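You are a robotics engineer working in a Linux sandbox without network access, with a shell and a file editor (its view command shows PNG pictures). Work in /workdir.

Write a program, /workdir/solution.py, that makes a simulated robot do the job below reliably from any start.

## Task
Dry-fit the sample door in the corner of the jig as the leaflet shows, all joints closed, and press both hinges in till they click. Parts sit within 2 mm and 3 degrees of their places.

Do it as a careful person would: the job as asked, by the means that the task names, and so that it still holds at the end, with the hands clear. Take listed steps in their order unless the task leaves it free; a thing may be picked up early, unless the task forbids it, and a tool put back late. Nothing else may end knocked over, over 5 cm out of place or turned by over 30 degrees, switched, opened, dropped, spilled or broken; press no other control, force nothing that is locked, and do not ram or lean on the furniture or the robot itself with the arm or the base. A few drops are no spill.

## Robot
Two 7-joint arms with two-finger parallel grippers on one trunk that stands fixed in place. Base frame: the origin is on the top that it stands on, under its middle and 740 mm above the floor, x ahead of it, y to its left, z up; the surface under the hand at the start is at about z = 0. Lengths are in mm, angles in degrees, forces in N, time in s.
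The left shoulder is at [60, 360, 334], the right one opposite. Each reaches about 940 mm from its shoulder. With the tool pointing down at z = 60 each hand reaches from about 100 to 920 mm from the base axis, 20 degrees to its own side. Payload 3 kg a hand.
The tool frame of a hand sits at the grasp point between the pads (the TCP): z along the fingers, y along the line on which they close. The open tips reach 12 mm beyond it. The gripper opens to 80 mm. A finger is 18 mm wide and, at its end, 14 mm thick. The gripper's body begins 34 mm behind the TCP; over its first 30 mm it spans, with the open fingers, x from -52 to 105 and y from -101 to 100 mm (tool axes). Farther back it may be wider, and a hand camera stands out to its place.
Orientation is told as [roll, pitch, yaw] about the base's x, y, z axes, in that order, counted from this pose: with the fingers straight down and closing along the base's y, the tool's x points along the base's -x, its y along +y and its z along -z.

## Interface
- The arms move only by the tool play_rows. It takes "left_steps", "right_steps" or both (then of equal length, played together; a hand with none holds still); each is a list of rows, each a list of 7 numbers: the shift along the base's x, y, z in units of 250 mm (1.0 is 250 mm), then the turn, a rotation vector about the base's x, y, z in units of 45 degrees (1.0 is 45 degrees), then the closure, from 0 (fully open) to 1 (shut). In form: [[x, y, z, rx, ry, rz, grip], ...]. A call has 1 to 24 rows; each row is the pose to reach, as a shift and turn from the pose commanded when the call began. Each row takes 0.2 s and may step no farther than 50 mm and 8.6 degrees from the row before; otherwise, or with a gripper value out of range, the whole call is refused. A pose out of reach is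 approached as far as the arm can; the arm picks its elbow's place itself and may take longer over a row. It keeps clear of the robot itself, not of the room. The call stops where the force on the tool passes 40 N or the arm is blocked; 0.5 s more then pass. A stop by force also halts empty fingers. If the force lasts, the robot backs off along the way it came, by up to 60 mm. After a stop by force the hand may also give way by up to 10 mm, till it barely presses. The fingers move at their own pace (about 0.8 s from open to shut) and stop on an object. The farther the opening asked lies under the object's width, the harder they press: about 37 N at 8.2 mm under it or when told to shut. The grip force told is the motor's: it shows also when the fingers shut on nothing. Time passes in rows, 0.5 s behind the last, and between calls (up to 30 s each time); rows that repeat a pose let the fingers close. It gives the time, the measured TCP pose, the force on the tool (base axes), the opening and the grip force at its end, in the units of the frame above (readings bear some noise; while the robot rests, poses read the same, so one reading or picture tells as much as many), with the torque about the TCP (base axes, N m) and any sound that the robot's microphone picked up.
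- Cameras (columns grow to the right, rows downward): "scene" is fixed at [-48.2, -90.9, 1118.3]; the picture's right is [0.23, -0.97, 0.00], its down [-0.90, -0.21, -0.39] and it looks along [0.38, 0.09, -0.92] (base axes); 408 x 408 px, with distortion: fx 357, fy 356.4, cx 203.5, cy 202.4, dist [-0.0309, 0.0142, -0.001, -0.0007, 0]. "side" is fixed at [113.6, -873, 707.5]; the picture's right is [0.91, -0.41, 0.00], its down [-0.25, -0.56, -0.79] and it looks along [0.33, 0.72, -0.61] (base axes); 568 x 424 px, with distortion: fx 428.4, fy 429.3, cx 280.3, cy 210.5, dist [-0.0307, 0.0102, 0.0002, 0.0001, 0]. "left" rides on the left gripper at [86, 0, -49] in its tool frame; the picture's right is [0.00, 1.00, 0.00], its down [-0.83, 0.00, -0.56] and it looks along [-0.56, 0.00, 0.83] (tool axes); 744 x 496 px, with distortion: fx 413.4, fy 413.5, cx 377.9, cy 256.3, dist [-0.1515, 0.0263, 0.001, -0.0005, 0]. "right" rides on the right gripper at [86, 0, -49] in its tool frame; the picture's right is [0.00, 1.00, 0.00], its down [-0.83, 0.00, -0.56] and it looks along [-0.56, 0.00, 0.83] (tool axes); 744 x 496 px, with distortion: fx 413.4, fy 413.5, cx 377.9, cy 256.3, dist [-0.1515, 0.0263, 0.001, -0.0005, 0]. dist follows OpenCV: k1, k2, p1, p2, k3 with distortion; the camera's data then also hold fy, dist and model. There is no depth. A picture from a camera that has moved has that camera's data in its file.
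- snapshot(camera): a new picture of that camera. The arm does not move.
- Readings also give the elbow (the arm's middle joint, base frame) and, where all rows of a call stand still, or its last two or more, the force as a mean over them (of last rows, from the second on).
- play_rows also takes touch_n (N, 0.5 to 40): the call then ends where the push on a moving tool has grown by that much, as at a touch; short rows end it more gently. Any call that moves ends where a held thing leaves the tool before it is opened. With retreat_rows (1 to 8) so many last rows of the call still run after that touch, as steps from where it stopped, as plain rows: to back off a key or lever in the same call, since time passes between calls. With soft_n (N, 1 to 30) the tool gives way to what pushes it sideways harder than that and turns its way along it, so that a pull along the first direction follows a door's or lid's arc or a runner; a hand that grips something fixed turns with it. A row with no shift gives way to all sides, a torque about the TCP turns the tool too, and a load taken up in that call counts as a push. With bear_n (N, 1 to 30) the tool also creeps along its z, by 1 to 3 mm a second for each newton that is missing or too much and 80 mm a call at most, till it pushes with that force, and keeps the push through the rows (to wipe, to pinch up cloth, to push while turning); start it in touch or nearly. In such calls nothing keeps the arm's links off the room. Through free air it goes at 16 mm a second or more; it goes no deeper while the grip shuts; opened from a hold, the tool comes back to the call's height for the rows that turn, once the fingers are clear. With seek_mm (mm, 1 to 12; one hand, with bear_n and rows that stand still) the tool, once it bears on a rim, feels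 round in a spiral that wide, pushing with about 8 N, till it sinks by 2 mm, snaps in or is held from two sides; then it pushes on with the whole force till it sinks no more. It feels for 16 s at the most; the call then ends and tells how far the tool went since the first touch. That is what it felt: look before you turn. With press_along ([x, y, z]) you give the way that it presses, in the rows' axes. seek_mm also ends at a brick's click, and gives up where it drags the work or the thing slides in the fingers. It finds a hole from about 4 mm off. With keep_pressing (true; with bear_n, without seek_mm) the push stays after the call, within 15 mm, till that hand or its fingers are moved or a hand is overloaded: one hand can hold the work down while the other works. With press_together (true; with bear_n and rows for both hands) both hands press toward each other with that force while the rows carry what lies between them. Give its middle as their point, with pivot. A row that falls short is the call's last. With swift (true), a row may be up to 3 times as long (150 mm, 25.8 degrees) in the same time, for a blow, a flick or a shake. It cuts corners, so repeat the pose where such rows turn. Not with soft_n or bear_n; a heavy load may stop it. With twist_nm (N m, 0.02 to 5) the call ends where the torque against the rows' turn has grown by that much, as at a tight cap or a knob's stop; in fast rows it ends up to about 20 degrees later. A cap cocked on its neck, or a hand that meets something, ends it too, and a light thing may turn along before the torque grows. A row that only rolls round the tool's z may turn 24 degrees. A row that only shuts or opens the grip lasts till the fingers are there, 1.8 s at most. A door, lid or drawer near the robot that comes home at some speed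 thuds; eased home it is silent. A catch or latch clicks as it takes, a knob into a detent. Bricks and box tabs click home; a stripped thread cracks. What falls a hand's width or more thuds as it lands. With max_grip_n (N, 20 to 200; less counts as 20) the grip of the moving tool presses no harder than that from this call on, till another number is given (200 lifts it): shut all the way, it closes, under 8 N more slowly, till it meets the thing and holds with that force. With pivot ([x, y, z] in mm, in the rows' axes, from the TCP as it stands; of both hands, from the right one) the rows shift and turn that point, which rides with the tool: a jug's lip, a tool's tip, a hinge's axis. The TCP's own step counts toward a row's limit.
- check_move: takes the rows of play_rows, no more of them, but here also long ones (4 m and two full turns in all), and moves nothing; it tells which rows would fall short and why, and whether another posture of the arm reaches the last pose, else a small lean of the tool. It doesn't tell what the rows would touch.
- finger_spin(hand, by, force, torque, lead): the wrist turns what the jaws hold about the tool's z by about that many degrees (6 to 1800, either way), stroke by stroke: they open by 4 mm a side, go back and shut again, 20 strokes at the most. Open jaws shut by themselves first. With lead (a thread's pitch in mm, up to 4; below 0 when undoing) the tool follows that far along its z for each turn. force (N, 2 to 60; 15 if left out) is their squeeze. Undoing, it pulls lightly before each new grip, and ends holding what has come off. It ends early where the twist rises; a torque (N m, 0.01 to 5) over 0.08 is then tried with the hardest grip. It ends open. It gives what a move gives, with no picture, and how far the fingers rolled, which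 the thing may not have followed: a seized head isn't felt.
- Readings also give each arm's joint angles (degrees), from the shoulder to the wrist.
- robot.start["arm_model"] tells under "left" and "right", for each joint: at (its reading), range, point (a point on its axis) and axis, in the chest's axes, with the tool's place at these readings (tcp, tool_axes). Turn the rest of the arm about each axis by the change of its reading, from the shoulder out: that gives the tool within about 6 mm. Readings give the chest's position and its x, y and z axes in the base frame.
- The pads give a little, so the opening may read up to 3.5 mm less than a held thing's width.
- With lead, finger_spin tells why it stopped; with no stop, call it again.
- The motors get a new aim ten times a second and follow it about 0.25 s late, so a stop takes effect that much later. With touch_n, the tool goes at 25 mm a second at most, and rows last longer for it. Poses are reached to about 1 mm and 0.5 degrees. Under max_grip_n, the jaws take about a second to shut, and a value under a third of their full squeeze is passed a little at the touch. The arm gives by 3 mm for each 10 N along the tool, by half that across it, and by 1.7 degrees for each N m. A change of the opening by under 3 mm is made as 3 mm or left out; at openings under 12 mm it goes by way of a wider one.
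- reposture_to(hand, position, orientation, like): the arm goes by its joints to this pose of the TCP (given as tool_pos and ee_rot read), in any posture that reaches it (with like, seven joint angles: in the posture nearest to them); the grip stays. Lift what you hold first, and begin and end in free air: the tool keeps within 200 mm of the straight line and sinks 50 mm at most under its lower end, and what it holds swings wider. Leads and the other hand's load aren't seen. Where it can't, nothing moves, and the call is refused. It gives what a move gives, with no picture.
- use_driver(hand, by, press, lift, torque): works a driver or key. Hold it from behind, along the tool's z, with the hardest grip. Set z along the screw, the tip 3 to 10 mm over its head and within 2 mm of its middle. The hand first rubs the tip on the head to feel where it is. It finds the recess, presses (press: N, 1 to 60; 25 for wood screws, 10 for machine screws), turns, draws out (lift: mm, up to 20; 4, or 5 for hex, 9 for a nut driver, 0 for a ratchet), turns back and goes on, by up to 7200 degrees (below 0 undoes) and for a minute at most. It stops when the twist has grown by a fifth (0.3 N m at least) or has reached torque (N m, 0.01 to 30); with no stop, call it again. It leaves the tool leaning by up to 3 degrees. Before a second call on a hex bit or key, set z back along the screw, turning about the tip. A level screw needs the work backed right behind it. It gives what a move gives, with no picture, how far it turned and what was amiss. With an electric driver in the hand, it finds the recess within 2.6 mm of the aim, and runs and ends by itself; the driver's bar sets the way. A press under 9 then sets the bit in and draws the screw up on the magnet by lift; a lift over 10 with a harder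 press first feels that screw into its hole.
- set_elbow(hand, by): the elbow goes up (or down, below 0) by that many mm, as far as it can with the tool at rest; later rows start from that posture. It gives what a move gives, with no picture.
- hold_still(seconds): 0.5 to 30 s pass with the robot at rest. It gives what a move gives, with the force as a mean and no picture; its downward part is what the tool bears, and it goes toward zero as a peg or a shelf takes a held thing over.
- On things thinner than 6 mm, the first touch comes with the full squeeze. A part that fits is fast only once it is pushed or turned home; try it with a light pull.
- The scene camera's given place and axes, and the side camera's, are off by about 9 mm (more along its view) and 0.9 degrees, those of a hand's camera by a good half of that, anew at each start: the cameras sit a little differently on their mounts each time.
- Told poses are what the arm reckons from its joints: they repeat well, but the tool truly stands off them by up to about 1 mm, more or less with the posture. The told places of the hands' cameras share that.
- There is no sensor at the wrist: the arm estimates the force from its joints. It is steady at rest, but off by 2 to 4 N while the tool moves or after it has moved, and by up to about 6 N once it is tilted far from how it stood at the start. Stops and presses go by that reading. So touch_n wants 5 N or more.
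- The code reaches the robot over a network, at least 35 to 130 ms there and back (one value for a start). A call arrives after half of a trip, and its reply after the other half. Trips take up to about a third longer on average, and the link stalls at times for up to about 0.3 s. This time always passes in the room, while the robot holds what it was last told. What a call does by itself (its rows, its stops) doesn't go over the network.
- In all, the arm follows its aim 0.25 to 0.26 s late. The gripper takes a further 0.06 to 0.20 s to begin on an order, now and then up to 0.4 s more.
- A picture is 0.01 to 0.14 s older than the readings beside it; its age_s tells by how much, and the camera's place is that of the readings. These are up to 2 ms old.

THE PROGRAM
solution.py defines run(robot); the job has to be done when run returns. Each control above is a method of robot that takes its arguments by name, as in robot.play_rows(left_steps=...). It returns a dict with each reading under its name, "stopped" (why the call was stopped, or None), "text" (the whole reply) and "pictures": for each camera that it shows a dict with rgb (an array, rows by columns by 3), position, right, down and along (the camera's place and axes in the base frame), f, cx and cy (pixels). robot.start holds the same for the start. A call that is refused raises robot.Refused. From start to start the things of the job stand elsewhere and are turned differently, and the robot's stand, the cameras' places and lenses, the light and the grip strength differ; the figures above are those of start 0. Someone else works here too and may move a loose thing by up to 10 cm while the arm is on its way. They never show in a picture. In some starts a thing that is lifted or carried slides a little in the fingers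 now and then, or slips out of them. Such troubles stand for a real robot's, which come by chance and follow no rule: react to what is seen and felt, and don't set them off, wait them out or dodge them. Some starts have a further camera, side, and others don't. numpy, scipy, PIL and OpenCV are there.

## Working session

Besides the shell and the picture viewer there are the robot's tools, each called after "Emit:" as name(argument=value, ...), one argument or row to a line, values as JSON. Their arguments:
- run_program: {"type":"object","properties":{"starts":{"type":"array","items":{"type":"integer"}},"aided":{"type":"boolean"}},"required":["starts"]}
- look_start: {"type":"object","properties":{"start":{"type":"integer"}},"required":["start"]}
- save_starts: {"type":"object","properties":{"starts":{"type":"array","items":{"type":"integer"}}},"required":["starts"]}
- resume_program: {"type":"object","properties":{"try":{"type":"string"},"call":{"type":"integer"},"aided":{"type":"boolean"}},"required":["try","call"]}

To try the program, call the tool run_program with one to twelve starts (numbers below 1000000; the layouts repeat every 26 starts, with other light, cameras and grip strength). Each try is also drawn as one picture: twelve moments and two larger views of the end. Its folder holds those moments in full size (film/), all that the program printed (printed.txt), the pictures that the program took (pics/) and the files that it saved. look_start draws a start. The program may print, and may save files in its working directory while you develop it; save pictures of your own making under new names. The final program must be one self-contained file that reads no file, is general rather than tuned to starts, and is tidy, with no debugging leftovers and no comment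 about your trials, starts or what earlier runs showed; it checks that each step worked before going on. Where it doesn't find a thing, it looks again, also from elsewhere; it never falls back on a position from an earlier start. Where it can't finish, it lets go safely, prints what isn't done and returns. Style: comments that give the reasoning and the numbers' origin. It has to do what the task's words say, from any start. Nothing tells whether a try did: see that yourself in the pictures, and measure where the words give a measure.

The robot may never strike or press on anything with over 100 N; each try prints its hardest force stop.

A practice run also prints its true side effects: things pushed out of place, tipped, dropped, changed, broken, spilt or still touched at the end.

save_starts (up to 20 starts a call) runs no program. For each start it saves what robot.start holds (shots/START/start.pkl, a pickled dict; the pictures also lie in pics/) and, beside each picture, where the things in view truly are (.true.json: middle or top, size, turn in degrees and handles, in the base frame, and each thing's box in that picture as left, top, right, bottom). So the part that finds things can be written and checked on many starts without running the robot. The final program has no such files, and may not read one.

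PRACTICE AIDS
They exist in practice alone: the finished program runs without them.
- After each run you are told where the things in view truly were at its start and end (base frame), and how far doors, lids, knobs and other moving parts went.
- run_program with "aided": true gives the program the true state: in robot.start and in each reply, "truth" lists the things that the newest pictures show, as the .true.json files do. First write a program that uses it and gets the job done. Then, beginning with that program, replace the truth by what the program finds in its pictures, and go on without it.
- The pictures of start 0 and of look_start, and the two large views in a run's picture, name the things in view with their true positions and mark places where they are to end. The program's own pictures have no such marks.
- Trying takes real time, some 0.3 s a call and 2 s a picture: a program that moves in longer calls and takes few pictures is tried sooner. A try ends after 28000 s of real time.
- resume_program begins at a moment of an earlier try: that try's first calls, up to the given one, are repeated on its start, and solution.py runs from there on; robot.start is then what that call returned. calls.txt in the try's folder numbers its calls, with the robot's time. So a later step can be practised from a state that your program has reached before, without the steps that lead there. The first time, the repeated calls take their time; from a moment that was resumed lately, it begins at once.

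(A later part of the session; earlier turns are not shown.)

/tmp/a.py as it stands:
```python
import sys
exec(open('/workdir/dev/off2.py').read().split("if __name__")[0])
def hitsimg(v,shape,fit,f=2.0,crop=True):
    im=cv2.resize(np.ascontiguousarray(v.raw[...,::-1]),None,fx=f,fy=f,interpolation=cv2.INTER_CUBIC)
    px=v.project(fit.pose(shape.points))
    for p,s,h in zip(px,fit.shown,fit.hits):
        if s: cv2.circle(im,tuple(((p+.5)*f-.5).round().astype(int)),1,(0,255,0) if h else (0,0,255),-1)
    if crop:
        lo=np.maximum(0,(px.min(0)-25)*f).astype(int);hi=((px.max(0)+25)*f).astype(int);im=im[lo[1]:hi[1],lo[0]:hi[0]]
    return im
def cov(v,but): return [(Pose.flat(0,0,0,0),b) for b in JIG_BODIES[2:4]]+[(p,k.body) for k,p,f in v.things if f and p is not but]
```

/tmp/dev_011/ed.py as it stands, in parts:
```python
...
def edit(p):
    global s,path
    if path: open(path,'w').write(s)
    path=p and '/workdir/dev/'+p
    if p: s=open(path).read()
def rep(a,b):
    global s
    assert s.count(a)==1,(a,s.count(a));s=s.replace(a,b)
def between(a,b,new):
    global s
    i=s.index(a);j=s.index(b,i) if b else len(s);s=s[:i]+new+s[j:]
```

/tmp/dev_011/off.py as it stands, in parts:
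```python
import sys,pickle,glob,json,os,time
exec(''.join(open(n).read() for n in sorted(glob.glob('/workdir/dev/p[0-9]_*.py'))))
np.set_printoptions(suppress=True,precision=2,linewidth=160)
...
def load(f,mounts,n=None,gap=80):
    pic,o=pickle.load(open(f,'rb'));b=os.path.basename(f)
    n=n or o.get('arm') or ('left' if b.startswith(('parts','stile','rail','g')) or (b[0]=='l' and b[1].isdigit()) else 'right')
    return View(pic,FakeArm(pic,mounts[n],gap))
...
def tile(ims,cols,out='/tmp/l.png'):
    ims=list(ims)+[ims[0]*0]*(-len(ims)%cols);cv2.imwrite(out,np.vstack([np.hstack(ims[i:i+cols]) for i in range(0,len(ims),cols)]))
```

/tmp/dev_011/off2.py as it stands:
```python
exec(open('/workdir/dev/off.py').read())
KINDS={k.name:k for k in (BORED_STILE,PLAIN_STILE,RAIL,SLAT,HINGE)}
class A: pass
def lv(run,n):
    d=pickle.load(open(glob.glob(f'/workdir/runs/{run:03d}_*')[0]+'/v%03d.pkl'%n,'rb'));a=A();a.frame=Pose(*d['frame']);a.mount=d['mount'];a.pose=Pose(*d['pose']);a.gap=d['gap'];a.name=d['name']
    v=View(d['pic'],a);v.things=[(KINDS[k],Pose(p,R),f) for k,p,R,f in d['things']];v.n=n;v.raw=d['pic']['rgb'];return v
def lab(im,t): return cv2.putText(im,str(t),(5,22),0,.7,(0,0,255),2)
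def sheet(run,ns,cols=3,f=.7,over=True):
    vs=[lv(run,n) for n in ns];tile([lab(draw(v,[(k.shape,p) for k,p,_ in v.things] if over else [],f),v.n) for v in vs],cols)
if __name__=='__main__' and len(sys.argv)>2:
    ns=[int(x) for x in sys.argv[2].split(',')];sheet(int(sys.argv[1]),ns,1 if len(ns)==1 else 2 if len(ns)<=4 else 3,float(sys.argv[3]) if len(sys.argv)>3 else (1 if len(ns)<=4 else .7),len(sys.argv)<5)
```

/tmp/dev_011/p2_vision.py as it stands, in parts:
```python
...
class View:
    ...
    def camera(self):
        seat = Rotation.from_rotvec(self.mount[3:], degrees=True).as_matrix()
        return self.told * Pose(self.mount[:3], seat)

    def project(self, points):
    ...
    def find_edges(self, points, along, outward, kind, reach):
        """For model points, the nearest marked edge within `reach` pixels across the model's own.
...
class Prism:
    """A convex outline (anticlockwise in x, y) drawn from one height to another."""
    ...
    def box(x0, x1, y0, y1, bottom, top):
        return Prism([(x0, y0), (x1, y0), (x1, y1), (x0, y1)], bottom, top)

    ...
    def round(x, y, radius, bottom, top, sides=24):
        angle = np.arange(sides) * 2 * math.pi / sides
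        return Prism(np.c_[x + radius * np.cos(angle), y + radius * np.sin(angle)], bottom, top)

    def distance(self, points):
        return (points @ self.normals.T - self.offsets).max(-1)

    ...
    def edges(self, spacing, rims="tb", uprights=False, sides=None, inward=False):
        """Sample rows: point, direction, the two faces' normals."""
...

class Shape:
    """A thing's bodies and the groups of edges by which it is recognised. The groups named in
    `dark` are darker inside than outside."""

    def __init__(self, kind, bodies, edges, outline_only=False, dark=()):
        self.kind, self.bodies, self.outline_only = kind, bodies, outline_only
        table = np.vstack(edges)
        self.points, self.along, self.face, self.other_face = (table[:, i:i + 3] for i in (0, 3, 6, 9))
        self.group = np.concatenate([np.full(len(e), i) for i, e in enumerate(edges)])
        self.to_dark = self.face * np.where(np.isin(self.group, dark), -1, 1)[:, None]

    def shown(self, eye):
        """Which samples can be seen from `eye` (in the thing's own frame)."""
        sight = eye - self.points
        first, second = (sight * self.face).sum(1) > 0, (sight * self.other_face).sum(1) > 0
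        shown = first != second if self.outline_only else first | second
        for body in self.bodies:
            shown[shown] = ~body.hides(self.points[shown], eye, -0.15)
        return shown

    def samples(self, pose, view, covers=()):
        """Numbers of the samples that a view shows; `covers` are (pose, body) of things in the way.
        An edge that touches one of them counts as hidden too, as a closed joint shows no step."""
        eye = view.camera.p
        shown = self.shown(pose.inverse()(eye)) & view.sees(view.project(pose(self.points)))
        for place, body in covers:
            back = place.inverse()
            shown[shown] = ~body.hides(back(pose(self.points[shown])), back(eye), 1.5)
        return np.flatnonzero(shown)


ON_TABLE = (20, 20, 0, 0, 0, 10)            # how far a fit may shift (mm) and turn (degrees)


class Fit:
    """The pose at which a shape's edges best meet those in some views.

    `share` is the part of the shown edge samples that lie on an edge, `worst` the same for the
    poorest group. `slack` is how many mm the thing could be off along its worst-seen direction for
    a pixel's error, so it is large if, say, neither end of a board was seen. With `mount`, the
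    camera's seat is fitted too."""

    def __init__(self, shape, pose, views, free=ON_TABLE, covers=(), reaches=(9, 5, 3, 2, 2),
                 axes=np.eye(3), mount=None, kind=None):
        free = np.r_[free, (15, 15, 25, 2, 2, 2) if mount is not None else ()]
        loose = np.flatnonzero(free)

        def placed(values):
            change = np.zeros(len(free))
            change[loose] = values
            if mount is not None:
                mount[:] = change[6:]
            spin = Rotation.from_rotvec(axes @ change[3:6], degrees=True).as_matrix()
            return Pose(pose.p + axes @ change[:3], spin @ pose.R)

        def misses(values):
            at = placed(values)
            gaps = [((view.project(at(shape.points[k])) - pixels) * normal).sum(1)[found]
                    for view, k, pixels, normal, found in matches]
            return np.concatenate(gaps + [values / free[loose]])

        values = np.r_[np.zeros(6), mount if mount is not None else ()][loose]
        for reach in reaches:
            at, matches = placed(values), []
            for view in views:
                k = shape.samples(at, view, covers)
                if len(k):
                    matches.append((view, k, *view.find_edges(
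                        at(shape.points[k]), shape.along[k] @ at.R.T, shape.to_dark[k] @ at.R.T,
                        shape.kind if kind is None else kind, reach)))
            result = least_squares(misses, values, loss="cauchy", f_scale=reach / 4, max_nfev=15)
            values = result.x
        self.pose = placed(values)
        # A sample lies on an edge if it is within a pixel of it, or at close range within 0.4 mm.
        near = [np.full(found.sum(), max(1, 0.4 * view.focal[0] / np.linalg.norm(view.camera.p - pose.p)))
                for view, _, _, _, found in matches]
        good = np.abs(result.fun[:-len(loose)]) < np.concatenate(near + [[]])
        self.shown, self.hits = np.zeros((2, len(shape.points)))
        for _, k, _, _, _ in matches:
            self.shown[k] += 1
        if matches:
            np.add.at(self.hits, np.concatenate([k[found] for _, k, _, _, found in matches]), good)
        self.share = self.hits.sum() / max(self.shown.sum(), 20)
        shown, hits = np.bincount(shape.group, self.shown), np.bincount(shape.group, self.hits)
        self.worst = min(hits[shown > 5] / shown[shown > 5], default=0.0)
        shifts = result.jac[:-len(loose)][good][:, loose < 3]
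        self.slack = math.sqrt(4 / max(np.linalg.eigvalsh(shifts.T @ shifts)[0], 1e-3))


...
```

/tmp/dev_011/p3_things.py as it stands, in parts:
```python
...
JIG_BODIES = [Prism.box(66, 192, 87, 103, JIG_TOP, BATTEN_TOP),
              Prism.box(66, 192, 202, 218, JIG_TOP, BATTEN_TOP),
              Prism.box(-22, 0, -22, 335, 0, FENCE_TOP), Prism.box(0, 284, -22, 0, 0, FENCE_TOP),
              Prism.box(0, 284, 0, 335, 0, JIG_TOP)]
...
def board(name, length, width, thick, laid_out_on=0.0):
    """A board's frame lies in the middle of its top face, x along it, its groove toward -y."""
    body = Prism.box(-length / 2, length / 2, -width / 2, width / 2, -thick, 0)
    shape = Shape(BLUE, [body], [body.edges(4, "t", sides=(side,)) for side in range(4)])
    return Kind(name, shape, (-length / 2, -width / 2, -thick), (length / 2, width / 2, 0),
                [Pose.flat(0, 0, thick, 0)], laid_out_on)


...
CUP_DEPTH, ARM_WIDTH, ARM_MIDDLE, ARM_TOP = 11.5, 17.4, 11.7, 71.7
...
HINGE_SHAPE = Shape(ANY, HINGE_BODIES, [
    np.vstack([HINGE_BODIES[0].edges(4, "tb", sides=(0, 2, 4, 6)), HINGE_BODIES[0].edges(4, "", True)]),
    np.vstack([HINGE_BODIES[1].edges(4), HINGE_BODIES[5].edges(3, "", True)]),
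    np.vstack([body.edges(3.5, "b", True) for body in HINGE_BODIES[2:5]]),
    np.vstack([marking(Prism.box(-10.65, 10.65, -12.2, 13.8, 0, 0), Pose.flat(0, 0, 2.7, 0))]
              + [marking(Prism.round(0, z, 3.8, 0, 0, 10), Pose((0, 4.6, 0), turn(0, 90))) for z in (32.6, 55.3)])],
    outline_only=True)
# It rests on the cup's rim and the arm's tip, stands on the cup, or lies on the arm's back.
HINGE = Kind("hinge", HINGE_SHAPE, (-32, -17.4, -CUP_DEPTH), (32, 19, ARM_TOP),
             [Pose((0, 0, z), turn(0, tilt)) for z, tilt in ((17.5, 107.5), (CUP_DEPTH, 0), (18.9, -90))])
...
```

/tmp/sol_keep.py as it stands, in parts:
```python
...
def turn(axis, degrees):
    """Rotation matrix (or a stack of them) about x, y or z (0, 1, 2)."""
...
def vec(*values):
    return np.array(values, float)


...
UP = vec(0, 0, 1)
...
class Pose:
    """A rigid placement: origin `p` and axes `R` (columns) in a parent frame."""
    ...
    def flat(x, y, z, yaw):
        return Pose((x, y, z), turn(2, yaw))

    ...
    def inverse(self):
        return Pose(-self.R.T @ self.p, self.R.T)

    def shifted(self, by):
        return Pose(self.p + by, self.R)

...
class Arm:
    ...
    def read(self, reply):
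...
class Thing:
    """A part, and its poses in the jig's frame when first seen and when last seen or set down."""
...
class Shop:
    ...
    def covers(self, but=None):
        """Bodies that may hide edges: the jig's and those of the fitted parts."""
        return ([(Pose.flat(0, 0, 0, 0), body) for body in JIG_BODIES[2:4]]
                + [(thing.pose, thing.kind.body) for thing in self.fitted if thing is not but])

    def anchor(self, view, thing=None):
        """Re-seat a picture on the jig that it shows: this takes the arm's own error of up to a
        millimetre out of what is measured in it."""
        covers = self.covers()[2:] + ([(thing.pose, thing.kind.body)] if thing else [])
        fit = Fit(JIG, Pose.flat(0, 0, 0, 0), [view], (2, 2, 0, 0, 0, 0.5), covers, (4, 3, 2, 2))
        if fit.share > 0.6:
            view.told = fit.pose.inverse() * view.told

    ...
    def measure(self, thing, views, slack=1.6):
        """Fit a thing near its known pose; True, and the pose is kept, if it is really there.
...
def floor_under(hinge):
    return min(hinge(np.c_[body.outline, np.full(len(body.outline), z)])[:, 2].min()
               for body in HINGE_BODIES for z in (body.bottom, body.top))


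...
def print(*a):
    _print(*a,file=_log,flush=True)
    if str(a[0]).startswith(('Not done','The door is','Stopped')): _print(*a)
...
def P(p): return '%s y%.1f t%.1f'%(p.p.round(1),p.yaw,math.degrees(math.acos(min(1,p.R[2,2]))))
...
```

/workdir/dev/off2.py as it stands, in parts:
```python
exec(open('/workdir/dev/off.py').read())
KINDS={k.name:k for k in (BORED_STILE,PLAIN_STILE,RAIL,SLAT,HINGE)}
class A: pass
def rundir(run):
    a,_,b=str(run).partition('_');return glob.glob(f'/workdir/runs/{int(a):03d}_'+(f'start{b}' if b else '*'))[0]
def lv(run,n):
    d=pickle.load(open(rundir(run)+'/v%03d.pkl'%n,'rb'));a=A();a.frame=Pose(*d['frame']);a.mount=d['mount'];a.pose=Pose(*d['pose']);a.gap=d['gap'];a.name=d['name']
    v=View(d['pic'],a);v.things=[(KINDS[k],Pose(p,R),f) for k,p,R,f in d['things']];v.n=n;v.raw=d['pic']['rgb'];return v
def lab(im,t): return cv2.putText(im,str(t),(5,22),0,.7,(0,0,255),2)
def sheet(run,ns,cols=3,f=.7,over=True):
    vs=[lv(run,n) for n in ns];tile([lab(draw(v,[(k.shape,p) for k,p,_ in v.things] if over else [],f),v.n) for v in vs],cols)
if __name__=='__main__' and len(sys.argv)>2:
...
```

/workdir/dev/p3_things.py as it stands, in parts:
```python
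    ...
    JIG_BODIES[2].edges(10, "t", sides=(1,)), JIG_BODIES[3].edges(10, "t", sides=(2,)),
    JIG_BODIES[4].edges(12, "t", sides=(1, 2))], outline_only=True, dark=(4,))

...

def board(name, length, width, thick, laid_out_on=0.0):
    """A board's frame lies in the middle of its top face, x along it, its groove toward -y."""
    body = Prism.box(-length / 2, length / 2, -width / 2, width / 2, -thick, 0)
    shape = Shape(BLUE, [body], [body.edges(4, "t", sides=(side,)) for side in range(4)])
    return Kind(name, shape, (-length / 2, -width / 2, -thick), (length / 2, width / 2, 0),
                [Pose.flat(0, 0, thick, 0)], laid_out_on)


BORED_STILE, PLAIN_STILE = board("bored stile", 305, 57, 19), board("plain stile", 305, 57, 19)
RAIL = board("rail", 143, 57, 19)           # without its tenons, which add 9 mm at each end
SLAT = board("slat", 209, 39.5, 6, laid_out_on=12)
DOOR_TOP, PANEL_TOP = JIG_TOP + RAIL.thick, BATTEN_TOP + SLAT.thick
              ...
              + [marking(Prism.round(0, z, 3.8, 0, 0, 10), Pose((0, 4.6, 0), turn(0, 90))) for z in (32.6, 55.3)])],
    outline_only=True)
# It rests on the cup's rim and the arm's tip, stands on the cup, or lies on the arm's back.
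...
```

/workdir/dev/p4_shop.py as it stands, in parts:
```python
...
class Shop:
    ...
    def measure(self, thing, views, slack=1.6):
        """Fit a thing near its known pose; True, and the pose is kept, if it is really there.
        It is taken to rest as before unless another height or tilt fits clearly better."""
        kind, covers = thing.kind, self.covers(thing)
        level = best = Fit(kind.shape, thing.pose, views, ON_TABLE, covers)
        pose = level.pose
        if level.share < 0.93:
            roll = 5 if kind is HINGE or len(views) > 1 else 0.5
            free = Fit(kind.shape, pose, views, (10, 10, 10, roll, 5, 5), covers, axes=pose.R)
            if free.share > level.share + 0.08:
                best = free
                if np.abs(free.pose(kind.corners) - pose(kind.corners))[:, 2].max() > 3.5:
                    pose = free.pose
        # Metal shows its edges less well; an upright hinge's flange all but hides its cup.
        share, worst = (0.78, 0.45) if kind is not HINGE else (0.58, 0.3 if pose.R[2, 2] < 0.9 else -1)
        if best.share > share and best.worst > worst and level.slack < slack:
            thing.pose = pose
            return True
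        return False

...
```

```bash
cd /workdir; cat dev/ed.py; grep -n "kind=" dev/p*.py | head; mkdir -p dev/old16 && cp dev/p[0-9]_*.py dev/old16/; cat > /tmp/bench.py <<'E'
import sys
src=open('/tmp/a.py').read()
if sys.argv[1]=='old':
    off=open('/workdir/dev/off.py').read().replace("/workdir/dev/p[0-9]","/workdir/dev/old16/p[0-9]");exec(off)
    exec(open('/workdir/dev/off2.py').read().split("if __name__")[0].split('\n',1)[1]);exec(src.split('\n',2)[2])
else: exec(src)
import re
class Sh(Shop):
    def __init__(s,v): s.fitted=[];s.loose=[];s.all=[Thing(k,p) for k,p,f in v.things];[(s.fitted if f[2] else s.loose).append(t) for t,f in zip(s.all,v.things)]
rng=np.random.default_rng(0);res=[]
for r in ['16_%d'%k for k in (52,53,54,55,57,58,59,61,62)]:
    fs=sorted(glob.glob(rundir(r)+'/v*.pkl'));prev=None
    for n in range(21,min(len(fs),43 if r=='16_55' else 60 if r=='16_62' else 999)):
        v=lv(r,n);sh=Sh(v)
        for t in sh.loose:
            if (t.kind is HINGE)!=(sys.argv[2]=='h'): continue
            k=t.kind.shape.samples(t.pose,v,sh.covers(t));mid=t.pose(t.kind.middle)
            c=v.project(mid[None])[0]
            if np.linalg.norm(v.camera.p-mid)>290 or abs(c[0]-378)>130 or not 120<c[1]<400 or len(k)<40 or v.arm.gap<25 and t.kind is HINGE and 0: continue
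            if JIG_BODIES[4].distance(vec(*mid[:2],5))<0: sh.anchor(v,t)
            p0=t.pose;got=[]
            for i in range(3):
                t.pose=p0*Pose.flat(0,0,0,0) if i==0 else Pose(p0.p+(*rng.normal(0,2,2),0),turn(2,rng.normal(0,1))@p0.R)
                f=Fit(t.kind.shape,t.pose,[v],ON_TABLE,sh.covers(t));ok=sh.measure(t,[v],np.inf)
                got.append((ok,f.share,f.worst,t.pose.p.copy(),t.pose.yaw))
            t.pose=p0
            res.append((r,n,t.kind.name,got))
pickle.dump(res,open('/tmp/bench_%s_%s.pkl'%tuple(sys.argv[1:3]),'wb'))
ok=np.array([[g[0] for g in x[3]] for x in res]);sh=np.array([[g[1] for g in x[3]] for x in res])
spread=np.array([max(np.linalg.norm(a[3]-b[3]) for a in x[3] for b in x[3] if a[0] and b[0]) if any(a[0] for a in x[3]) else 0 for x in res])
print(sys.argv[1:],len(res),'ok',ok.mean(0).round(3),'share pct',np.percentile(sh,[2,5,10,25,50]).round(2),'spread>.5/1/2',[(spread>t).sum() for t in (.5,1,2)])
print([(x[0][3:],x[1],x[2][:4],''.join('.x'[not g[0]] for g in x[3]),round(x[3][0][1],2)) for x in res if not all(g[0] for g in x[3])][:60])
E
python3 - <<'E'
exec(open('/workdir/dev/ed.py').read())
edit('/workdir/dev/p2_vision.py')
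rep('''    """A thing's bodies and the groups of edges by which it is recognised. The groups named in
    `dark` are darker inside than outside."""

    def __init__(self, kind, bodies, edges, outline_only=False, dark=()):
        self.kind, self.bodies, self.outline_only = kind, bodies, outline_only
''','''    """A thing's bodies and the groups of edges by which it is recognised. The groups named in
    `dark` are darker inside than outside; those in `outlines` show only against what lies behind
    the thing. On a side that faces the camera, the marked edge may be any of `drops` lower."""

    def __init__(self, kind, bodies, edges, outlines=(), dark=(), drops=(0,)):
        self.kind, self.bodies, self.drops = kind, bodies, drops
''')
rep('''        self.to_dark = self.face * np.where(np.isin(self.group, dark), -1, 1)[:, None]
''','''        self.to_dark = self.face * np.where(np.isin(self.group, dark), -1, 1)[:, None]
        self.outline_only = np.isin(self.group, outlines)
''')
rep("shown = first != second if self.outline_only else first | second","shown = np.where(self.outline_only, first != second, first | second)")
rep('''        return np.flatnonzero(shown)

''','''        return np.flatnonzero(shown)

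    def match(self, pose, view, k, reach):
        """Pair the samples `k` with edges in a view. Returns for those that found one: their
        numbers, points, weights, and the edges' pixels and normals."""
        facing = ((pose.inverse()(view.camera.p) - self.points[k]) * self.face[k]).sum(1) > 0
        facing &= len(self.drops) > 1
        lines = np.vstack([self.points[k] - np.outer(facing, UP) * drop for drop in self.drops])
        every = np.tile(k, len(self.drops))
        pixels, normals, found = view.find_edges(pose(lines), self.along[every] @ pose.R.T,
                                                 self.to_dark[every] @ pose.R.T, self.kind, reach)
        gaps = np.where(found, np.abs(((view.project(pose(lines)) - pixels) * normals).sum(1)), np.inf)
        best = gaps.reshape(-1, len(k)).argmin(0) * len(k) + np.arange(len(k))
        # Such a side may match by the wrong line, so the others get the greater say.
        weights, best = np.where(facing, 0.4, 1.0)[found[best]], best[found[best]]
        return every[best], lines[best], weights, pixels[best], normals[best]

''')
rep("axes=np.eye(3), mount=None, kind=None):","axes=np.eye(3), mount=None):")
between('''        def misses(values):''','''        self.share = self.hits.sum()''','''        def misses(values):
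            at = placed(values)
            gaps = [((view.project(at(points)) - pixels) * normals).sum(1) * weights
                    for view, (_, points, weights, pixels, normals) in matches]
            return np.concatenate(gaps + [values / free[loose]])

        values = np.r_[np.zeros(6), mount if mount is not None else ()][loose]
        for reach in reaches:
            at = placed(values)
            samples = [(view, shape.samples(at, view, covers)) for view in views]
            matches = [(view, shape.match(at, view, k, reach)) for view, k in samples if len(k)]
            result = least_squares(misses, values, loss="cauchy", f_scale=reach / 4, max_nfev=15)
            values = result.x
        self.pose = placed(values)
        # A sample lies on an edge if it is within a pixel of it, or at close range within 0.4 mm.
        near = [match[2] * max(1, 0.4 * view.focal[0] / np.linalg.norm(view.camera.p - pose.p))
                for view, match in matches]
        good = np.abs(result.fun[:-len(loose)]) < np.concatenate(near + [[]])
        self.shown, self.hits = np.zeros((2, len(shape.points)))
        for _, k in samples:
            self.shown[k] += 1
        if matches:
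            np.add.at(self.hits, np.concatenate([match[0] for _, match in matches]), good)
''')
edit('/workdir/dev/p3_things.py')
rep("outline_only=True, dark=(4,))","outlines=range(5), dark=(4,))")
rep('''def board(name, length, width, thick, laid_out_on=0.0):
    """A board's frame lies in the middle of its top face, x along it, its groove toward -y."""''','''def board(name, length, width, drops, laid_out_on=0.0):
    """A board's frame lies in the middle of its top face, x along it, its groove toward -y. Seen
    from the side, its paint ends at one of the depths `drops`; the last is its thickness."""
    thick = drops[-1]''')
rep("for side in range(4)])\n    return Kind","for side in range(4)], drops=drops)\n    return Kind")
rep('''BORED_STILE, PLAIN_STILE = board("bored stile", 305, 57, 19), board("plain stile", 305, 57, 19)
RAIL = board("rail", 143, 57, 19)           # without its tenons, which add 9 mm at each end
SLAT = board("slat", 209, 39.5, 6, laid_out_on=12)''','''FRAME_DROPS = 0, 6.3, 9, 19                 # the top, the groove or tenon, the fence, the bottom
BORED_STILE, PLAIN_STILE = (board(name, 305, 57, FRAME_DROPS) for name in ("bored stile", "plain stile"))
RAIL = board("rail", 143, 57, FRAME_DROPS)  # without its tenons, which add 9 mm at each end
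SLAT = board("slat", 209, 39.5, (0, 6), laid_out_on=12)''')
rep("    outline_only=True)","    outlines=range(4))")
edit(None)
E
sed -n '/def misses/,/self.slack/p' dev/p2_vision.py | tail -12
export OMP_NUM_THREADS=1; (time python3 /tmp/bench.py old b) & (time python3 /tmp/bench.py new b); wait
```

```text
path=None
def edit(p):
    global s,path
    if path: open(path,'w').write(s)
    path=p and '/workdir/dev/'+p
    if p: s=open(path).read()
def rep(a,b):
    global s
    assert s.count(a)==1,(a,s.count(a));s=s.replace(a,b)
def between(a,b,new):
    global s
    i=s.index(a);j=s.index(b,i) if b else len(s);s=s[:i]+new+s[j:]
dev/p2_vision.py:185:                 axes=np.eye(3), mount=None, kind=None):
                for view, _, _, _, found in matches]
        good = np.abs(result.fun[:-len(loose)]) < np.concatenate(near + [[]])
        self.shown, self.hits = np.zeros((2, len(shape.points)))
        for _, k, _, _, _ in matches:
            self.shown[k] += 1
        if matches:
            np.add.at(self.hits, np.concatenate([k[found] for _, k, _, _, found in matches]), good)
        self.share = self.hits.sum() / max(self.shown.sum(), 20)
        shown, hits = np.bincount(shape.group, self.shown), np.bincount(shape.group, self.hits)
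        self.worst = min(hits[shown > 5] / shown[shown > 5], default=0.0)
        shifts = result.jac[:-len(loose)][good][:, loose < 3]
        self.slack = math.sqrt(4 / max(np.linalg.eigvalsh(shifts.T @ shifts)[0], 1e-3))
['old', 'b'] 315 ok [0.92 0.91 0.9 ] share pct [0.33 0.76 0.86 0.94 1.  ] spread>.5/1/2 [np.int64(13), np.int64(12), np.int64(7)]
[('52', 46, 'slat', 'xxx', np.float64(0.0)), ('52', 48, 'slat', 'xxx', np.float64(0.32)), ('52', 71, 'plai', '.x.', np.float64(1.0)), ('53', 28, 'rail', '..x', np.float64(0.96)), ('53', 50, 'slat', 'xxx', np.float64(0.94)), ('53', 52, 'slat', 'xxx', np.float64(0.94)), ('53', 68, 'plai', '.x.', np.float64(0.84)), ('54', 30, 'rail', '..x', np.float64(0.87)), ('54', 57, 'rail', '..x', np.float64(1.0)), ('55', 25, 'bore', 'xxx', np.float64(0.91)), ('55', 27, 'bore', '.x.', np.float64(1.0)), ('55', 33, 'rail', 'xxx', np.float64(0.78)), ('57', 21, 'bore', '..x', np.float64(1.0)), ('57', 22, 'bore', '.x.', np.float64(0.89)), ('57', 23, 'bore', 'xxx', np.float64(0.05)), ('57', 25, 'bore', 'xxx', np.float64(0.05)), ('57', 29, 'bore', 'xxx', np.float64(0.92)), ('57', 59, 'slat', 'xxx', np.float64(0.94)), ('57', 61, 'slat', 'xxx', np.float64(0.93)), ('57', 62, 'slat', 'xxx', np.float64(0.93)), ('57', 64, 'slat', 'xxx', np.float64(0.92)), ('58', 23, 'bore', 'xxx', np.float64(0.01)), ('58', 25, 'bore', 'xxx', np.float64(0.05)), ('58', 29, 'rail', '..x', np.float64(1.0)), ('58', 54, 'slat', 'xxx', np.float64(0.92)), ('58', 56, 'slat', 'xxx', np.float64(0.93)), ('58', 64, 'rail', 'xxx', np.float64(0.93)), ('58', 67, 'rail', '..x', np.float64(1.0)), ('59', 31, 'rail', 'xxx', np.float64(0.76)), ('59', 53, 'slat', 'xxx', np.float64(0.92)), ('59', 55, 'slat', 'xxx', np.float64(0.92)), ('59', 67, 'plai', '.xx', np.float64(0.97)), ('61', 50, 'slat',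 'xxx', np.float64(0.94)), ('61', 52, 'slat', 'xxx', np.float64(0.93)), ('62', 33, 'rail', '.x.', np.float64(1.0)), ('62', 42, 'slat', '..x', np.float64(1.0)), ('62', 50, 'slat', 'xxx', np.float64(0.95))]
['new', 'b'] 315 ok [0.92 0.91 0.9 ] share pct [0.33 0.76 0.86 0.94 1.  ] spread>.5/1/2 [np.int64(13), np.int64(12), np.int64(7)]
[('52', 46, 'slat', 'xxx', np.float64(0.0)), ('52', 48, 'slat', 'xxx', np.float64(0.32)), ('52', 71, 'plai', '.x.', np.float64(1.0)), ('53', 28, 'rail', '..x', np.float64(0.96)), ('53', 50, 'slat', 'xxx', np.float64(0.94)), ('53', 52, 'slat', 'xxx', np.float64(0.94)), ('53', 68, 'plai', '.x.', np.float64(0.84)), ('54', 30, 'rail', '..x', np.float64(0.87)), ('54', 57, 'rail', '..x', np.float64(1.0)), ('55', 25, 'bore', 'xxx', np.float64(0.91)), ('55', 27, 'bore', '.x.', np.float64(1.0)), ('55', 33, 'rail', 'xxx', np.float64(0.78)), ('57', 21, 'bore', '..x', np.float64(1.0)), ('57', 22, 'bore', '.x.', np.float64(0.89)), ('57', 23, 'bore', 'xxx', np.float64(0.05)), ('57', 25, 'bore', 'xxx', np.float64(0.05)), ('57', 29, 'bore', 'xxx', np.float64(0.92)), ('57', 59, 'slat', 'xxx', np.float64(0.94)), ('57', 61, 'slat', 'xxx', np.float64(0.93)), ('57', 62, 'slat', 'xxx', np.float64(0.93)), ('57', 64, 'slat', 'xxx', np.float64(0.92)), ('58', 23, 'bore', 'xxx', np.float64(0.01)), ('58', 25, 'bore', 'xxx', np.float64(0.05)), ('58', 29, 'rail', '..x', np.float64(1.0)), ('58', 54, 'slat', 'xxx', np.float64(0.92)), ('58', 56, 'slat', 'xxx', np.float64(0.93)), ('58', 64, 'rail', 'xxx', np.float64(0.93)), ('58', 67, 'rail', '..x', np.float64(1.0)), ('59', 31, 'rail', 'xxx', np.float64(0.76)), ('59', 53, 'slat', 'xxx', np.float64(0.92)), ('59', 55, 'slat', 'xxx', np.float64(0.92)), ('59', 67, 'plai', '.xx', np.float64(0.97)), ('61', 50, 'slat', 'xxx', np.float64(0.94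)), ('61', 52, 'slat', 'xxx', np.float64(0.93)), ('62', 33, 'rail', '.x.', np.float64(1.0)), ('62', 42, 'slat', '..x', np.float64(1.0)), ('62', 50, 'slat', 'xxx', np.float64(0.95))]Traceback (most recent call last):
  File "<stdin>", line 2, in <module>
  File "<string>", line 6, in edit
FileNotFoundError: [Errno 2] No such file or directory: '/workdir/dev//workdir/dev/p2_vision.py'

real	0m44.921s
user	0m43.344s
sys	0m0.271s

real	0m44.923s
user	0m43.577s
sys	0m0.232s
```

```bash
cd /workdir; cat > /tmp/e1.py <<'E'
exec(open('/workdir/dev/ed.py').read())
edit('p2_vision.py')
rep('''    """A thing's bodies and the groups of edges by which it is recognised. The groups named in
    `dark` are darker inside than outside."""

    def __init__(self, kind, bodies, edges, outline_only=False, dark=()):
        self.kind, self.bodies, self.outline_only = kind, bodies, outline_only
''','''    """A thing's bodies and the groups of edges by which it is recognised. The groups named in
    `dark` are darker inside than outside; those in `outlines` show only against what lies behind
    the thing. On a side that faces the camera, the marked edge may be any of `drops` lower."""

    def __init__(self, kind, bodies, edges, outlines=(), dark=(), drops=(0,)):
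        self.kind, self.bodies, self.drops = kind, bodies, drops
''')
rep('''        self.to_dark = self.face * np.where(np.isin(self.group, dark), -1, 1)[:, None]
''','''        self.to_dark = self.face * np.where(np.isin(self.group, dark), -1, 1)[:, None]
        self.outline_only = np.isin(self.group, outlines)
''')
rep("shown = first != second if self.outline_only else first | second","shown = np.where(self.outline_only, first != second, first | second)")
rep('''        return np.flatnonzero(shown)

''','''        return np.flatnonzero(shown)

    def match(self, pose, view, k, reach):
        """Pair the samples `k` with edges in a view. Returns for those that found one: their
        numbers, points, weights, and the edges' pixels and normals."""
        facing = ((pose.inverse()(view.camera.p) - self.points[k]) * self.face[k]).sum(1) > 0
        facing &= len(self.drops) > 1
        lines = np.vstack([self.points[k] - np.outer(facing, UP) * drop for drop in self.drops])
        every = np.tile(k, len(self.drops))
        pixels, normals, found = view.find_edges(pose(lines), self.along[every] @ pose.R.T,
                                                 self.to_dark[every] @ pose.R.T, self.kind, reach)
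        gaps = np.where(found, np.abs(((view.project(pose(lines)) - pixels) * normals).sum(1)), np.inf)
        best = gaps.reshape(-1, len(k)).argmin(0) * len(k) + np.arange(len(k))
        # Such a side may match by the wrong line, so the others get the greater say.
        weights, best = np.where(facing, 0.4, 1.0)[found[best]], best[found[best]]
        return every[best], lines[best], weights, pixels[best], normals[best]

''')
rep("axes=np.eye(3), mount=None, kind=None):","axes=np.eye(3), mount=None):")
between('''        def misses(values):''','''        self.share = self.hits.sum()''','''        def misses(values):
            at = placed(values)
            gaps = [((view.project(at(points)) - pixels) * normals).sum(1) * weights
                    for view, (_, points, weights, pixels, normals) in matches]
            return np.concatenate(gaps + [values / free[loose]])

        values = np.r_[np.zeros(6), mount if mount is not None else ()][loose]
        for reach in reaches:
            at = placed(values)
            samples = [(view, shape.samples(at, view, covers)) for view in views]
            matches = [(view, shape.match(at, view, k, reach)) for view, k in samples if len(k)]
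            result = least_squares(misses, values, loss="cauchy", f_scale=reach / 4, max_nfev=15)
            values = result.x
        self.pose = placed(values)
        # A sample lies on an edge if it is within a pixel of it, or at close range within 0.4 mm.
        near = [match[2] * max(1, 0.4 * view.focal[0] / np.linalg.norm(view.camera.p - pose.p))
                for view, match in matches]
        good = np.abs(result.fun[:-len(loose)]) < np.concatenate(near + [[]])
        self.shown, self.hits = np.zeros((2, len(shape.points)))
        for _, k in samples:
            self.shown[k] += 1
        if matches:
            np.add.at(self.hits, np.concatenate([match[0] for _, match in matches]), good)
''')
edit('p3_things.py')
rep("outline_only=True, dark=(4,))","outlines=range(5), dark=(4,))")
rep('''def board(name, length, width, thick, laid_out_on=0.0):
    """A board's frame lies in the middle of its top face, x along it, its groove toward -y."""''','''def board(name, length, width, drops, laid_out_on=0.0):
    """A board's frame lies in the middle of its top face, x along it, its groove toward -y. Seen
    from the side, its paint ends at one of the depths `drops`; the last is its thickness."""
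    thick = drops[-1]''')
rep("for side in range(4)])\n    return Kind","for side in range(4)], drops=drops)\n    return Kind")
rep('''BORED_STILE, PLAIN_STILE = board("bored stile", 305, 57, 19), board("plain stile", 305, 57, 19)
RAIL = board("rail", 143, 57, 19)           # without its tenons, which add 9 mm at each end
SLAT = board("slat", 209, 39.5, 6, laid_out_on=12)''','''FRAME_DROPS = 0, 6.3, 9, 19                 # the top, the groove or tenon, the fence, the bottom
BORED_STILE, PLAIN_STILE = (board(name, 305, 57, FRAME_DROPS) for name in ("bored stile", "plain stile"))
RAIL = board("rail", 143, 57, FRAME_DROPS)  # without its tenons, which add 9 mm at each end
SLAT = board("slat", 209, 39.5, (0, 6), laid_out_on=12)''')
rep("    outline_only=True)","    outlines=range(4))")
edit(None)
E
python3 /tmp/e1.py; sed -i 's/round(x\[3\]\[0\]\[1\],2))/"%.2f %.2f"%x[3][0][1:3])/; s/\[(spread>t).sum() for/[int((spread>t).sum()) for/; s/^print(\[(x\[0\]/print(*[(x[0]/' /tmp/bench.py
export OMP_NUM_THREADS=1; python3 /tmp/bench.py new b | tr -d "'(," & python3 /tmp/bench.py old h | tr -d "'(," ; wait
```

```text
[old h] 99 ok [0.81 0.8  0.69] share pct [0.15 0.18 0.21 0.39 0.74] spread>.5/1/2 [10 9 5]
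52 85 hing xxx 0.12 0.00) 52 89 hing ..x 0.67 0.63) 52 91 hing x.x 0.26 0.06) 52 93 hing ..x 0.30 0.22) 53 73 hing .x. 0.86 0.78) 53 81 hing .x. 0.73 0.61) 53 84 hing ..x 0.79 0.55) 54 78 hing ..x 0.77 0.67) 54 80 hing ..x 0.70 0.63) 54 85 hing ..x 0.77 0.48) 57 82 hing ..x 0.69 0.61) 58 84 hing ..x 0.76 0.67) 58 85 hing ..x 0.87 0.76) 58 93 hing ..x 0.81 0.74) 58 94 hing xxx 0.39 0.16) 58 97 hing xxx 0.33 0.17) 61 73 hing xxx 0.10 0.03) 61 79 hing ..x 0.72 0.69) 61 82 hing ..x 0.69 0.65) 62 41 hing xxx 0.26 0.20) 62 42 hing xxx 0.32 0.05) 62 46 hing xxx 0.20 0.00) 62 47 hing xxx 0.21 0.02) 62 48 hing xxx 0.22 0.00) 62 49 hing xxx 0.22 0.00) 62 50 hing xxx 0.21 0.00) 62 52 hing xxx 0.20 0.00) 62 53 hing xxx 0.21 0.00) 62 55 hing xxx 0.16 0.00) 62 56 hing xxx 0.16 0.02) 62 57 hing xxx 0.21 0.00) 62 58 hing xxx 0.26 0.00) 62 59 hing xxx 0.15 0.00)
[new b] 315 ok [0.95 0.94 0.93] share pct [0.33 0.82 0.87 0.98 1.  ] spread>.5/1/2 [13 10 6]
52 46 slat xxx 0.00 0.00) 52 48 slat xxx 0.32 0.00) 52 71 plai .x. 1.00 1.00) 53 38 slat ..x 1.00 1.00) 53 50 slat xxx 0.94 0.00) 53 52 slat xxx 0.94 0.00) 53 68 plai ..x 0.86 0.07) 54 30 rail ..x 1.00 1.00) 54 57 rail ..x 1.00 1.00) 57 22 bore .x. 0.89 0.76) 57 23 bore xxx 0.05 0.00) 57 25 bore xxx 0.05 0.00) 57 29 bore xxx 0.92 0.00) 57 59 slat xxx 0.94 0.00) 58 23 bore xxx 0.06 0.00) 58 25 bore xxx 0.11 0.00) 58 29 rail ..x 1.00 1.00) 58 64 rail xxx 0.94 0.38) 58 67 rail ..x 1.00 1.00) 61 50 slat xxx 0.94 0.00) 61 52 slat xxx 0.93 0.00) 62 27 bore xxx 0.87 0.00) 62 31 rail ..x 1.00 1.00) 62 33 rail .x. 1.00 1.00) 62 42 slat ..x 1.00 1.00) 62 50 slat xxx 0.95 0.40)
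```

```bash
cd /workdir; cat >> /tmp/a.py <<'E'
class Sh(Shop):
    def __init__(s,v): s.fitted=[];s.loose=[];s.all=[Thing(k,p) for k,p,f in v.things];[(s.fitted if f[2] else s.loose).append(t) for t,f in zip(s.all,v.things)]
def target(v,hinge=False):
    sh=Sh(v);t=min((t for t in sh.loose if (t.kind is HINGE)==hinge),key=lambda t:np.linalg.norm(v.project(t.pose(t.kind.middle)[None])[0]-(378,280)))
    if JIG_BODIES[4].distance(vec(*t.pose.p[:2],5))<0: sh.anchor(v,t)
    return sh,t
def padtile(ims,cols):
    W=max(i.shape[1] for i in ims);H=max(i.shape[0] for i in ims);tile([np.pad(i,((0,H-i.shape[0]),(0,W-i.shape[1]),(0,0))) for i in ims],cols)
E
cat > /tmp/b.py <<'E'
exec(open('/tmp/a.py').read())
ims=[]
for a in sys.argv[1:]:
    r,n=a.split(':');v=lv(r,int(n));sh,t=target(v)
    f=Fit(t.kind.shape,t.pose,[v],ON_TABLE,sh.covers(t));print(a,t.kind.name,f.share,f.worst,f.pose.p,f.pose.p-t.pose.p)
    ims.append(lab(hitsimg(v,t.kind.shape,f,1.3).copy(),a))
padtile(ims,2)
E
python3 /tmp/b.py 16_53:50 16_61:50 16_57:29 16_62:27 16_58:64 16_53:68
```

```text
16_53:50 slat 0.9411764705882353 0.0 [207.46 152.75  24.6 ] [-0.29  0.2   0.  ]
16_61:50 slat 0.9411764705882353 0.0 [206.99 153.27  24.6 ] [-0.89  0.86  0.  ]
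16_57:29 bored stile 0.9222222222222223 0.0 [ 32.74 167.4   31.  ] [-0.73  0.77  0.  ]
16_62:27 bored stile 0.8733333333333333 0.0 [ 27.3  154.05  31.  ] [-1.11  1.2   0.  ]
16_58:64 rail 0.9375 0.375 [151.64 302.3   31.  ] [-0.31  0.11  0.  ]
16_53:68 plain stile 0.8552631578947368 0.07142857142857142 [258.16 166.66  31.  ] [ 0.98 -0.02  0.  ]
```

View /tmp/l.png

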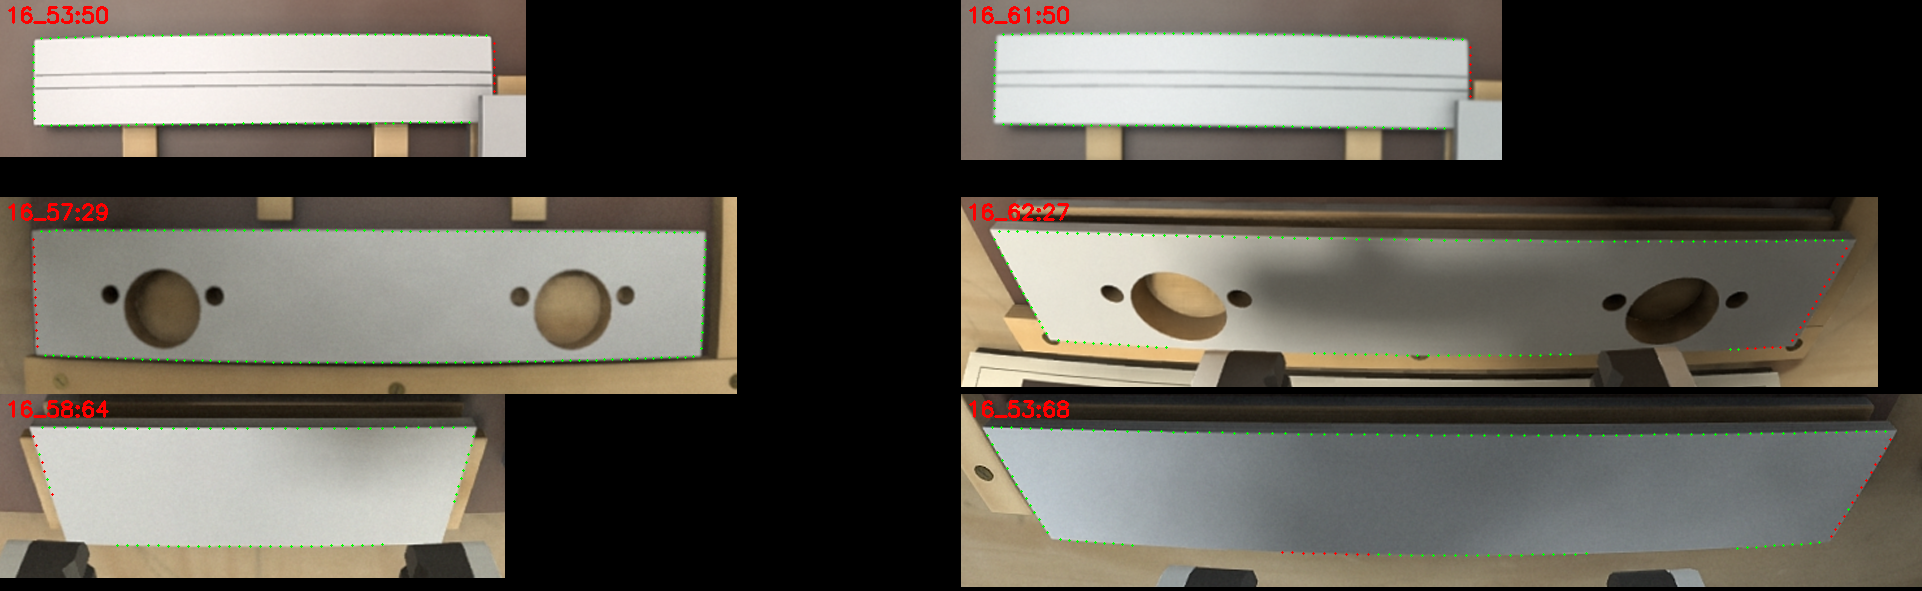

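```bash
cd /workdir; cat > /tmp/e2.py <<'E'
exec(open('/workdir/dev/ed.py').read())
edit('p2_vision.py')
between('''class Shape:''','''        table = np.vstack(edges)''','''class Shape:
    """A thing's bodies and the groups of edges by which it is recognised. The groups named in
    `dark` are darker inside than outside. Those in `outlines` show only against what lies behind
    the thing, those in `creases` only between two faces. On a side that faces the camera, the
    marked edge may be any of `drops` lower. Edges that lie over `firm` mm from the middle may be
    off in proportion, since a slightly wrong height changes the scale."""

    def __init__(self, kind, bodies, edges, outlines=(), creases=(), dark=(), drops=(0,), firm=np.inf):
        self.kind, self.bodies, self.drops = kind, bodies, drops
''')
rep('''        self.outline_only = np.isin(self.group, outlines)
''','''        self.outline, self.crease = np.isin(self.group, outlines), np.isin(self.group, creases)
        self.give = np.maximum(1, (self.points * self.face).sum(1) / firm)
''')
between('''        sight = eye - self.points''','''        for body in self.bodies:''','''        sight = (eye - self.points) / np.linalg.norm(eye - self.points, axis=1, keepdims=True)
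        less, more = np.sort([(sight * self.face).sum(1), (sight * self.other_face).sum(1)], 0)
        shown = (more > 0) & ~(self.outline & (less > 0)) & ~(self.crease & (less < 0.12))
''')
rep('''            gaps = [((view.project(at(points)) - pixels) * normals).sum(1) * weights
                    for view, (_, points, weights, pixels, normals) in matches]''','''            gaps = [((view.project(at(points)) - pixels) * normals).sum(1) * weights / shape.give[k]
                    for view, (k, points, weights, pixels, normals) in matches]''')
edit('p3_things.py')
rep("drops=drops)","drops=drops, firm=60)")
rep('''for z in (32.6, 55.3)])],
    outlines=range(4))''','''for z in (32.6, 55.3)]),
    Prism.box(-8.3, 8.3, 5, 18.5, 14.7, ARM_TOP).edges(4, "tb", True)], outlines=range(4), creases=(4,))''')
edit('p4_shop.py')
rep('''        level = best = Fit(kind.shape, thing.pose, views, ON_TABLE, covers)
        pose = level.pose
''','''        level = Fit(kind.shape, thing.pose, views, ON_TABLE, covers)
        for shift in ((4, 0, 0), (-4, 0, 0), (0, 4, 0), (0, -4, 0)):
            if level.share < 0.85 or level.worst < 0.6:
                other = Fit(kind.shape, thing.pose.shifted(shift), views, ON_TABLE, covers)
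                level = max(level, other, key=lambda fit: fit.share)
        best, pose = level, level.pose
''')
edit(None)
E
python3 /tmp/e2.py; python3 - <<'E'
exec(open('/tmp/a.py').read())
s=HINGE_SHAPE;k=s.group==4;print(k.sum(), (s.shown(vec(60,-150,60))&k).sum(), [round(float(max(b.distance(s.points[k]).min(),-9)),2) for b in s.bodies])
E
sed -i "s/60 if r=='16_62' else 999/(60 if sys.argv[2]=='b' else 0) if r=='16_62' else 999/; s/(52,53,54,55,57,58,59,61,62)/(52,53,54,55,57,58,59,61,62)/" /tmp/bench.py
export OMP_NUM_THREADS=1; python3 /tmp/bench.py new b | tr -d "'(," & (python3 /tmp/bench.py old h; python3 /tmp/bench.py new h) | tr -d "'(," ; wait
```

```text
84 14 [0.0, 12.0, 13.0, 16.8, 16.8, 0.0, 24.5]
[new b] 315 ok [0.97 0.97 0.96] share pct [0.33 0.83 0.9  0.99 1.  ] spread>.5/1/2 [11 9 4]
52 46 slat xxx 0.00 0.00) 52 48 slat xxx 0.32 0.00) 53 50 slat xxx 0.96 0.29) 53 52 slat xxx 0.96 0.29) 54 51 slat ..x 0.85 0.33) 57 23 bore xxx 0.03 0.00) 57 25 bore xxx 0.66 0.00) 57 27 rail ..x 0.90 0.00) 58 23 bore xxx 0.06 0.00) 58 25 bore xxx 0.11 0.00) 61 52 slat xxx 0.97 0.43)
[old h] 85 ok [0.94 0.93 0.8 ] share pct [0.19 0.27 0.36 0.69 0.76] spread>.5/1/2 [10 9 5]
52 85 hing xxx 0.12 0.00) 52 89 hing ..x 0.67 0.63) 52 91 hing x.x 0.26 0.06) 52 93 hing ..x 0.30 0.22) 53 73 hing .x. 0.86 0.78) 53 81 hing .x. 0.73 0.61) 53 84 hing ..x 0.79 0.55) 54 78 hing ..x 0.77 0.67) 54 80 hing ..x 0.70 0.63) 54 85 hing ..x 0.77 0.48) 57 82 hing ..x 0.69 0.61) 58 84 hing ..x 0.76 0.67) 58 85 hing ..x 0.87 0.76) 58 93 hing ..x 0.81 0.74) 58 94 hing xxx 0.39 0.16) 58 97 hing xxx 0.33 0.17) 61 73 hing xxx 0.10 0.03) 61 79 hing ..x 0.72 0.69) 61 82 hing ..x 0.69 0.65)
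[new h] 85 ok [0.94 0.94 0.94] share pct [0.17 0.28 0.37 0.68 0.75] spread>.5/1/2 [2 1 0]
52 85 hing xxx 0.17 0.00) 54 79 hing xxx 0.79 0.21) 57 89 hing xxx 0.74 0.29) 59 80 hing xxx 0.62 0.29) 61 73 hing xxx 0.09 0.00)
```

```bash
cd /workdir; cat > /tmp/e3.py <<'E'
exec(open('/workdir/dev/ed.py').read())
edit('p2_vision.py')
rep('''        self.give = np''','''        self.group[self.crease] = 0         # too few of them show to be judged by themselves
        self.give = np''')
rep('''        shifts = result.jac''','''        self.worth = self.share + self.worst / 4
        shifts = result.jac''')
edit('p4_shop.py')
rep("level = max(level, other, key=lambda fit: fit.share)","level = max(level, other, key=lambda fit: fit.worth)")
rep("if level.share < 0.85 or level.worst < 0.6:","if level.worth < 1.05:")
rep("if level.share < 0.93:","if level.worth < 1.1:")
rep("if free.share > level.share + 0.08:","if free.worth > level.worth + 0.1:")
edit(None)
E
python3 /tmp/e3.py; cat > /tmp/hb.py <<'E'
exec(open('/tmp/a.py').read())
res=pickle.load(open('/tmp/bench_new_h.pkl','rb'));P=[];N=[]
def best(v,sh,t,p):
    return max((Fit(HINGE.shape,p.shifted(s),[v],ON_TABLE,sh.covers(t)) for s in ((0,0,0),(4,0,0),(-4,0,0),(0,4,0),(0,-4,0))),key=lambda f:f.worth)
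for i,(r,n,_,got) in enumerate(res):
    if i%2!=int(sys.argv[1]) or (r,n) in(('16_52',85),('16_61',73)): continue
    v=lv(r,n);sh,t=target(v,True);f=best(v,sh,t,t.pose);P.append((f.share,f.worst,f.pose.R[2,2]>.9,r,n))
    if i%4<2:
        p=f.pose;fl=floor_under(p);mid=p((0,0,30))
        for rest in HINGE.rests:
            for dy in (0,180):
                q=Pose.flat(0,0,fl,p.yaw+dy)*rest
                if dy==0 and abs(q.R[2,2]-p.R[2,2])<.1: continue
                for at in (0,30):
                    if (at==30)==(p.R[2,2]>.9 or q.R[2,2]>.9): continue
                    g=Fit(HINGE.shape,q.shifted((p((0,0,at))-q((0,0,at)))*(1,1,0)),[v],ON_TABLE,sh.covers(t));N.append((g.share,g.worst,q.R[2,2]>.9,r,n))
f=lambda L:' '.join('%.2f/%.2f%s'%(a,b,'U'*int(c)) for a,b,c,*_ in L)
print('pos',f(sorted(P)[:14]));print('posw',f(sorted(P,key=lambda x:x[1])[:8]));print('neg',f(sorted(N)[::-1][:12]))
E
export OMP_NUM_THREADS=1; python3 /tmp/hb.py 0 & python3 /tmp/hb.py 1; wait
```

```text
pos 0.62/0.50 0.63/0.57U 0.66/0.63 0.68/0.50 0.68/0.62 0.69/0.51 0.69/0.60 0.70/0.64 0.70/0.61 0.70/0.00U 0.70/0.50U 0.71/0.60 0.71/0.17U 0.71/0.33U
posw 0.74/0.00U 0.70/0.00U 0.71/0.17U 0.72/0.17U 0.71/0.33U 0.77/0.44 0.76/0.46U 0.89/0.50U
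neg 0.44/0.16 0.43/0.21U 0.41/0.00U 0.40/0.20 0.40/0.00 0.39/0.24 0.39/0.19U 0.38/0.28 0.37/0.10 0.35/0.21U 0.34/0.14 0.33/0.16
pos 0.66/0.61 0.66/0.60 0.68/0.55 0.68/0.63 0.71/0.55 0.71/0.60 0.71/0.50 0.71/0.70 0.72/0.52 0.72/0.52U 0.73/0.69 0.74/0.50U 0.74/0.67 0.75/0.55
posw 0.77/0.44 0.77/0.46U 0.76/0.48U 0.71/0.50 0.76/0.50U 0.74/0.50U 0.72/0.52U 0.72/0.52
neg 0.42/0.31 0.41/0.17U 0.40/0.21 0.39/0.22 0.38/0.23U 0.38/0.19U 0.37/0.28U 0.36/0.18 0.36/0.00U 0.35/0.16 0.34/0.26U 0.34/0.24U
```

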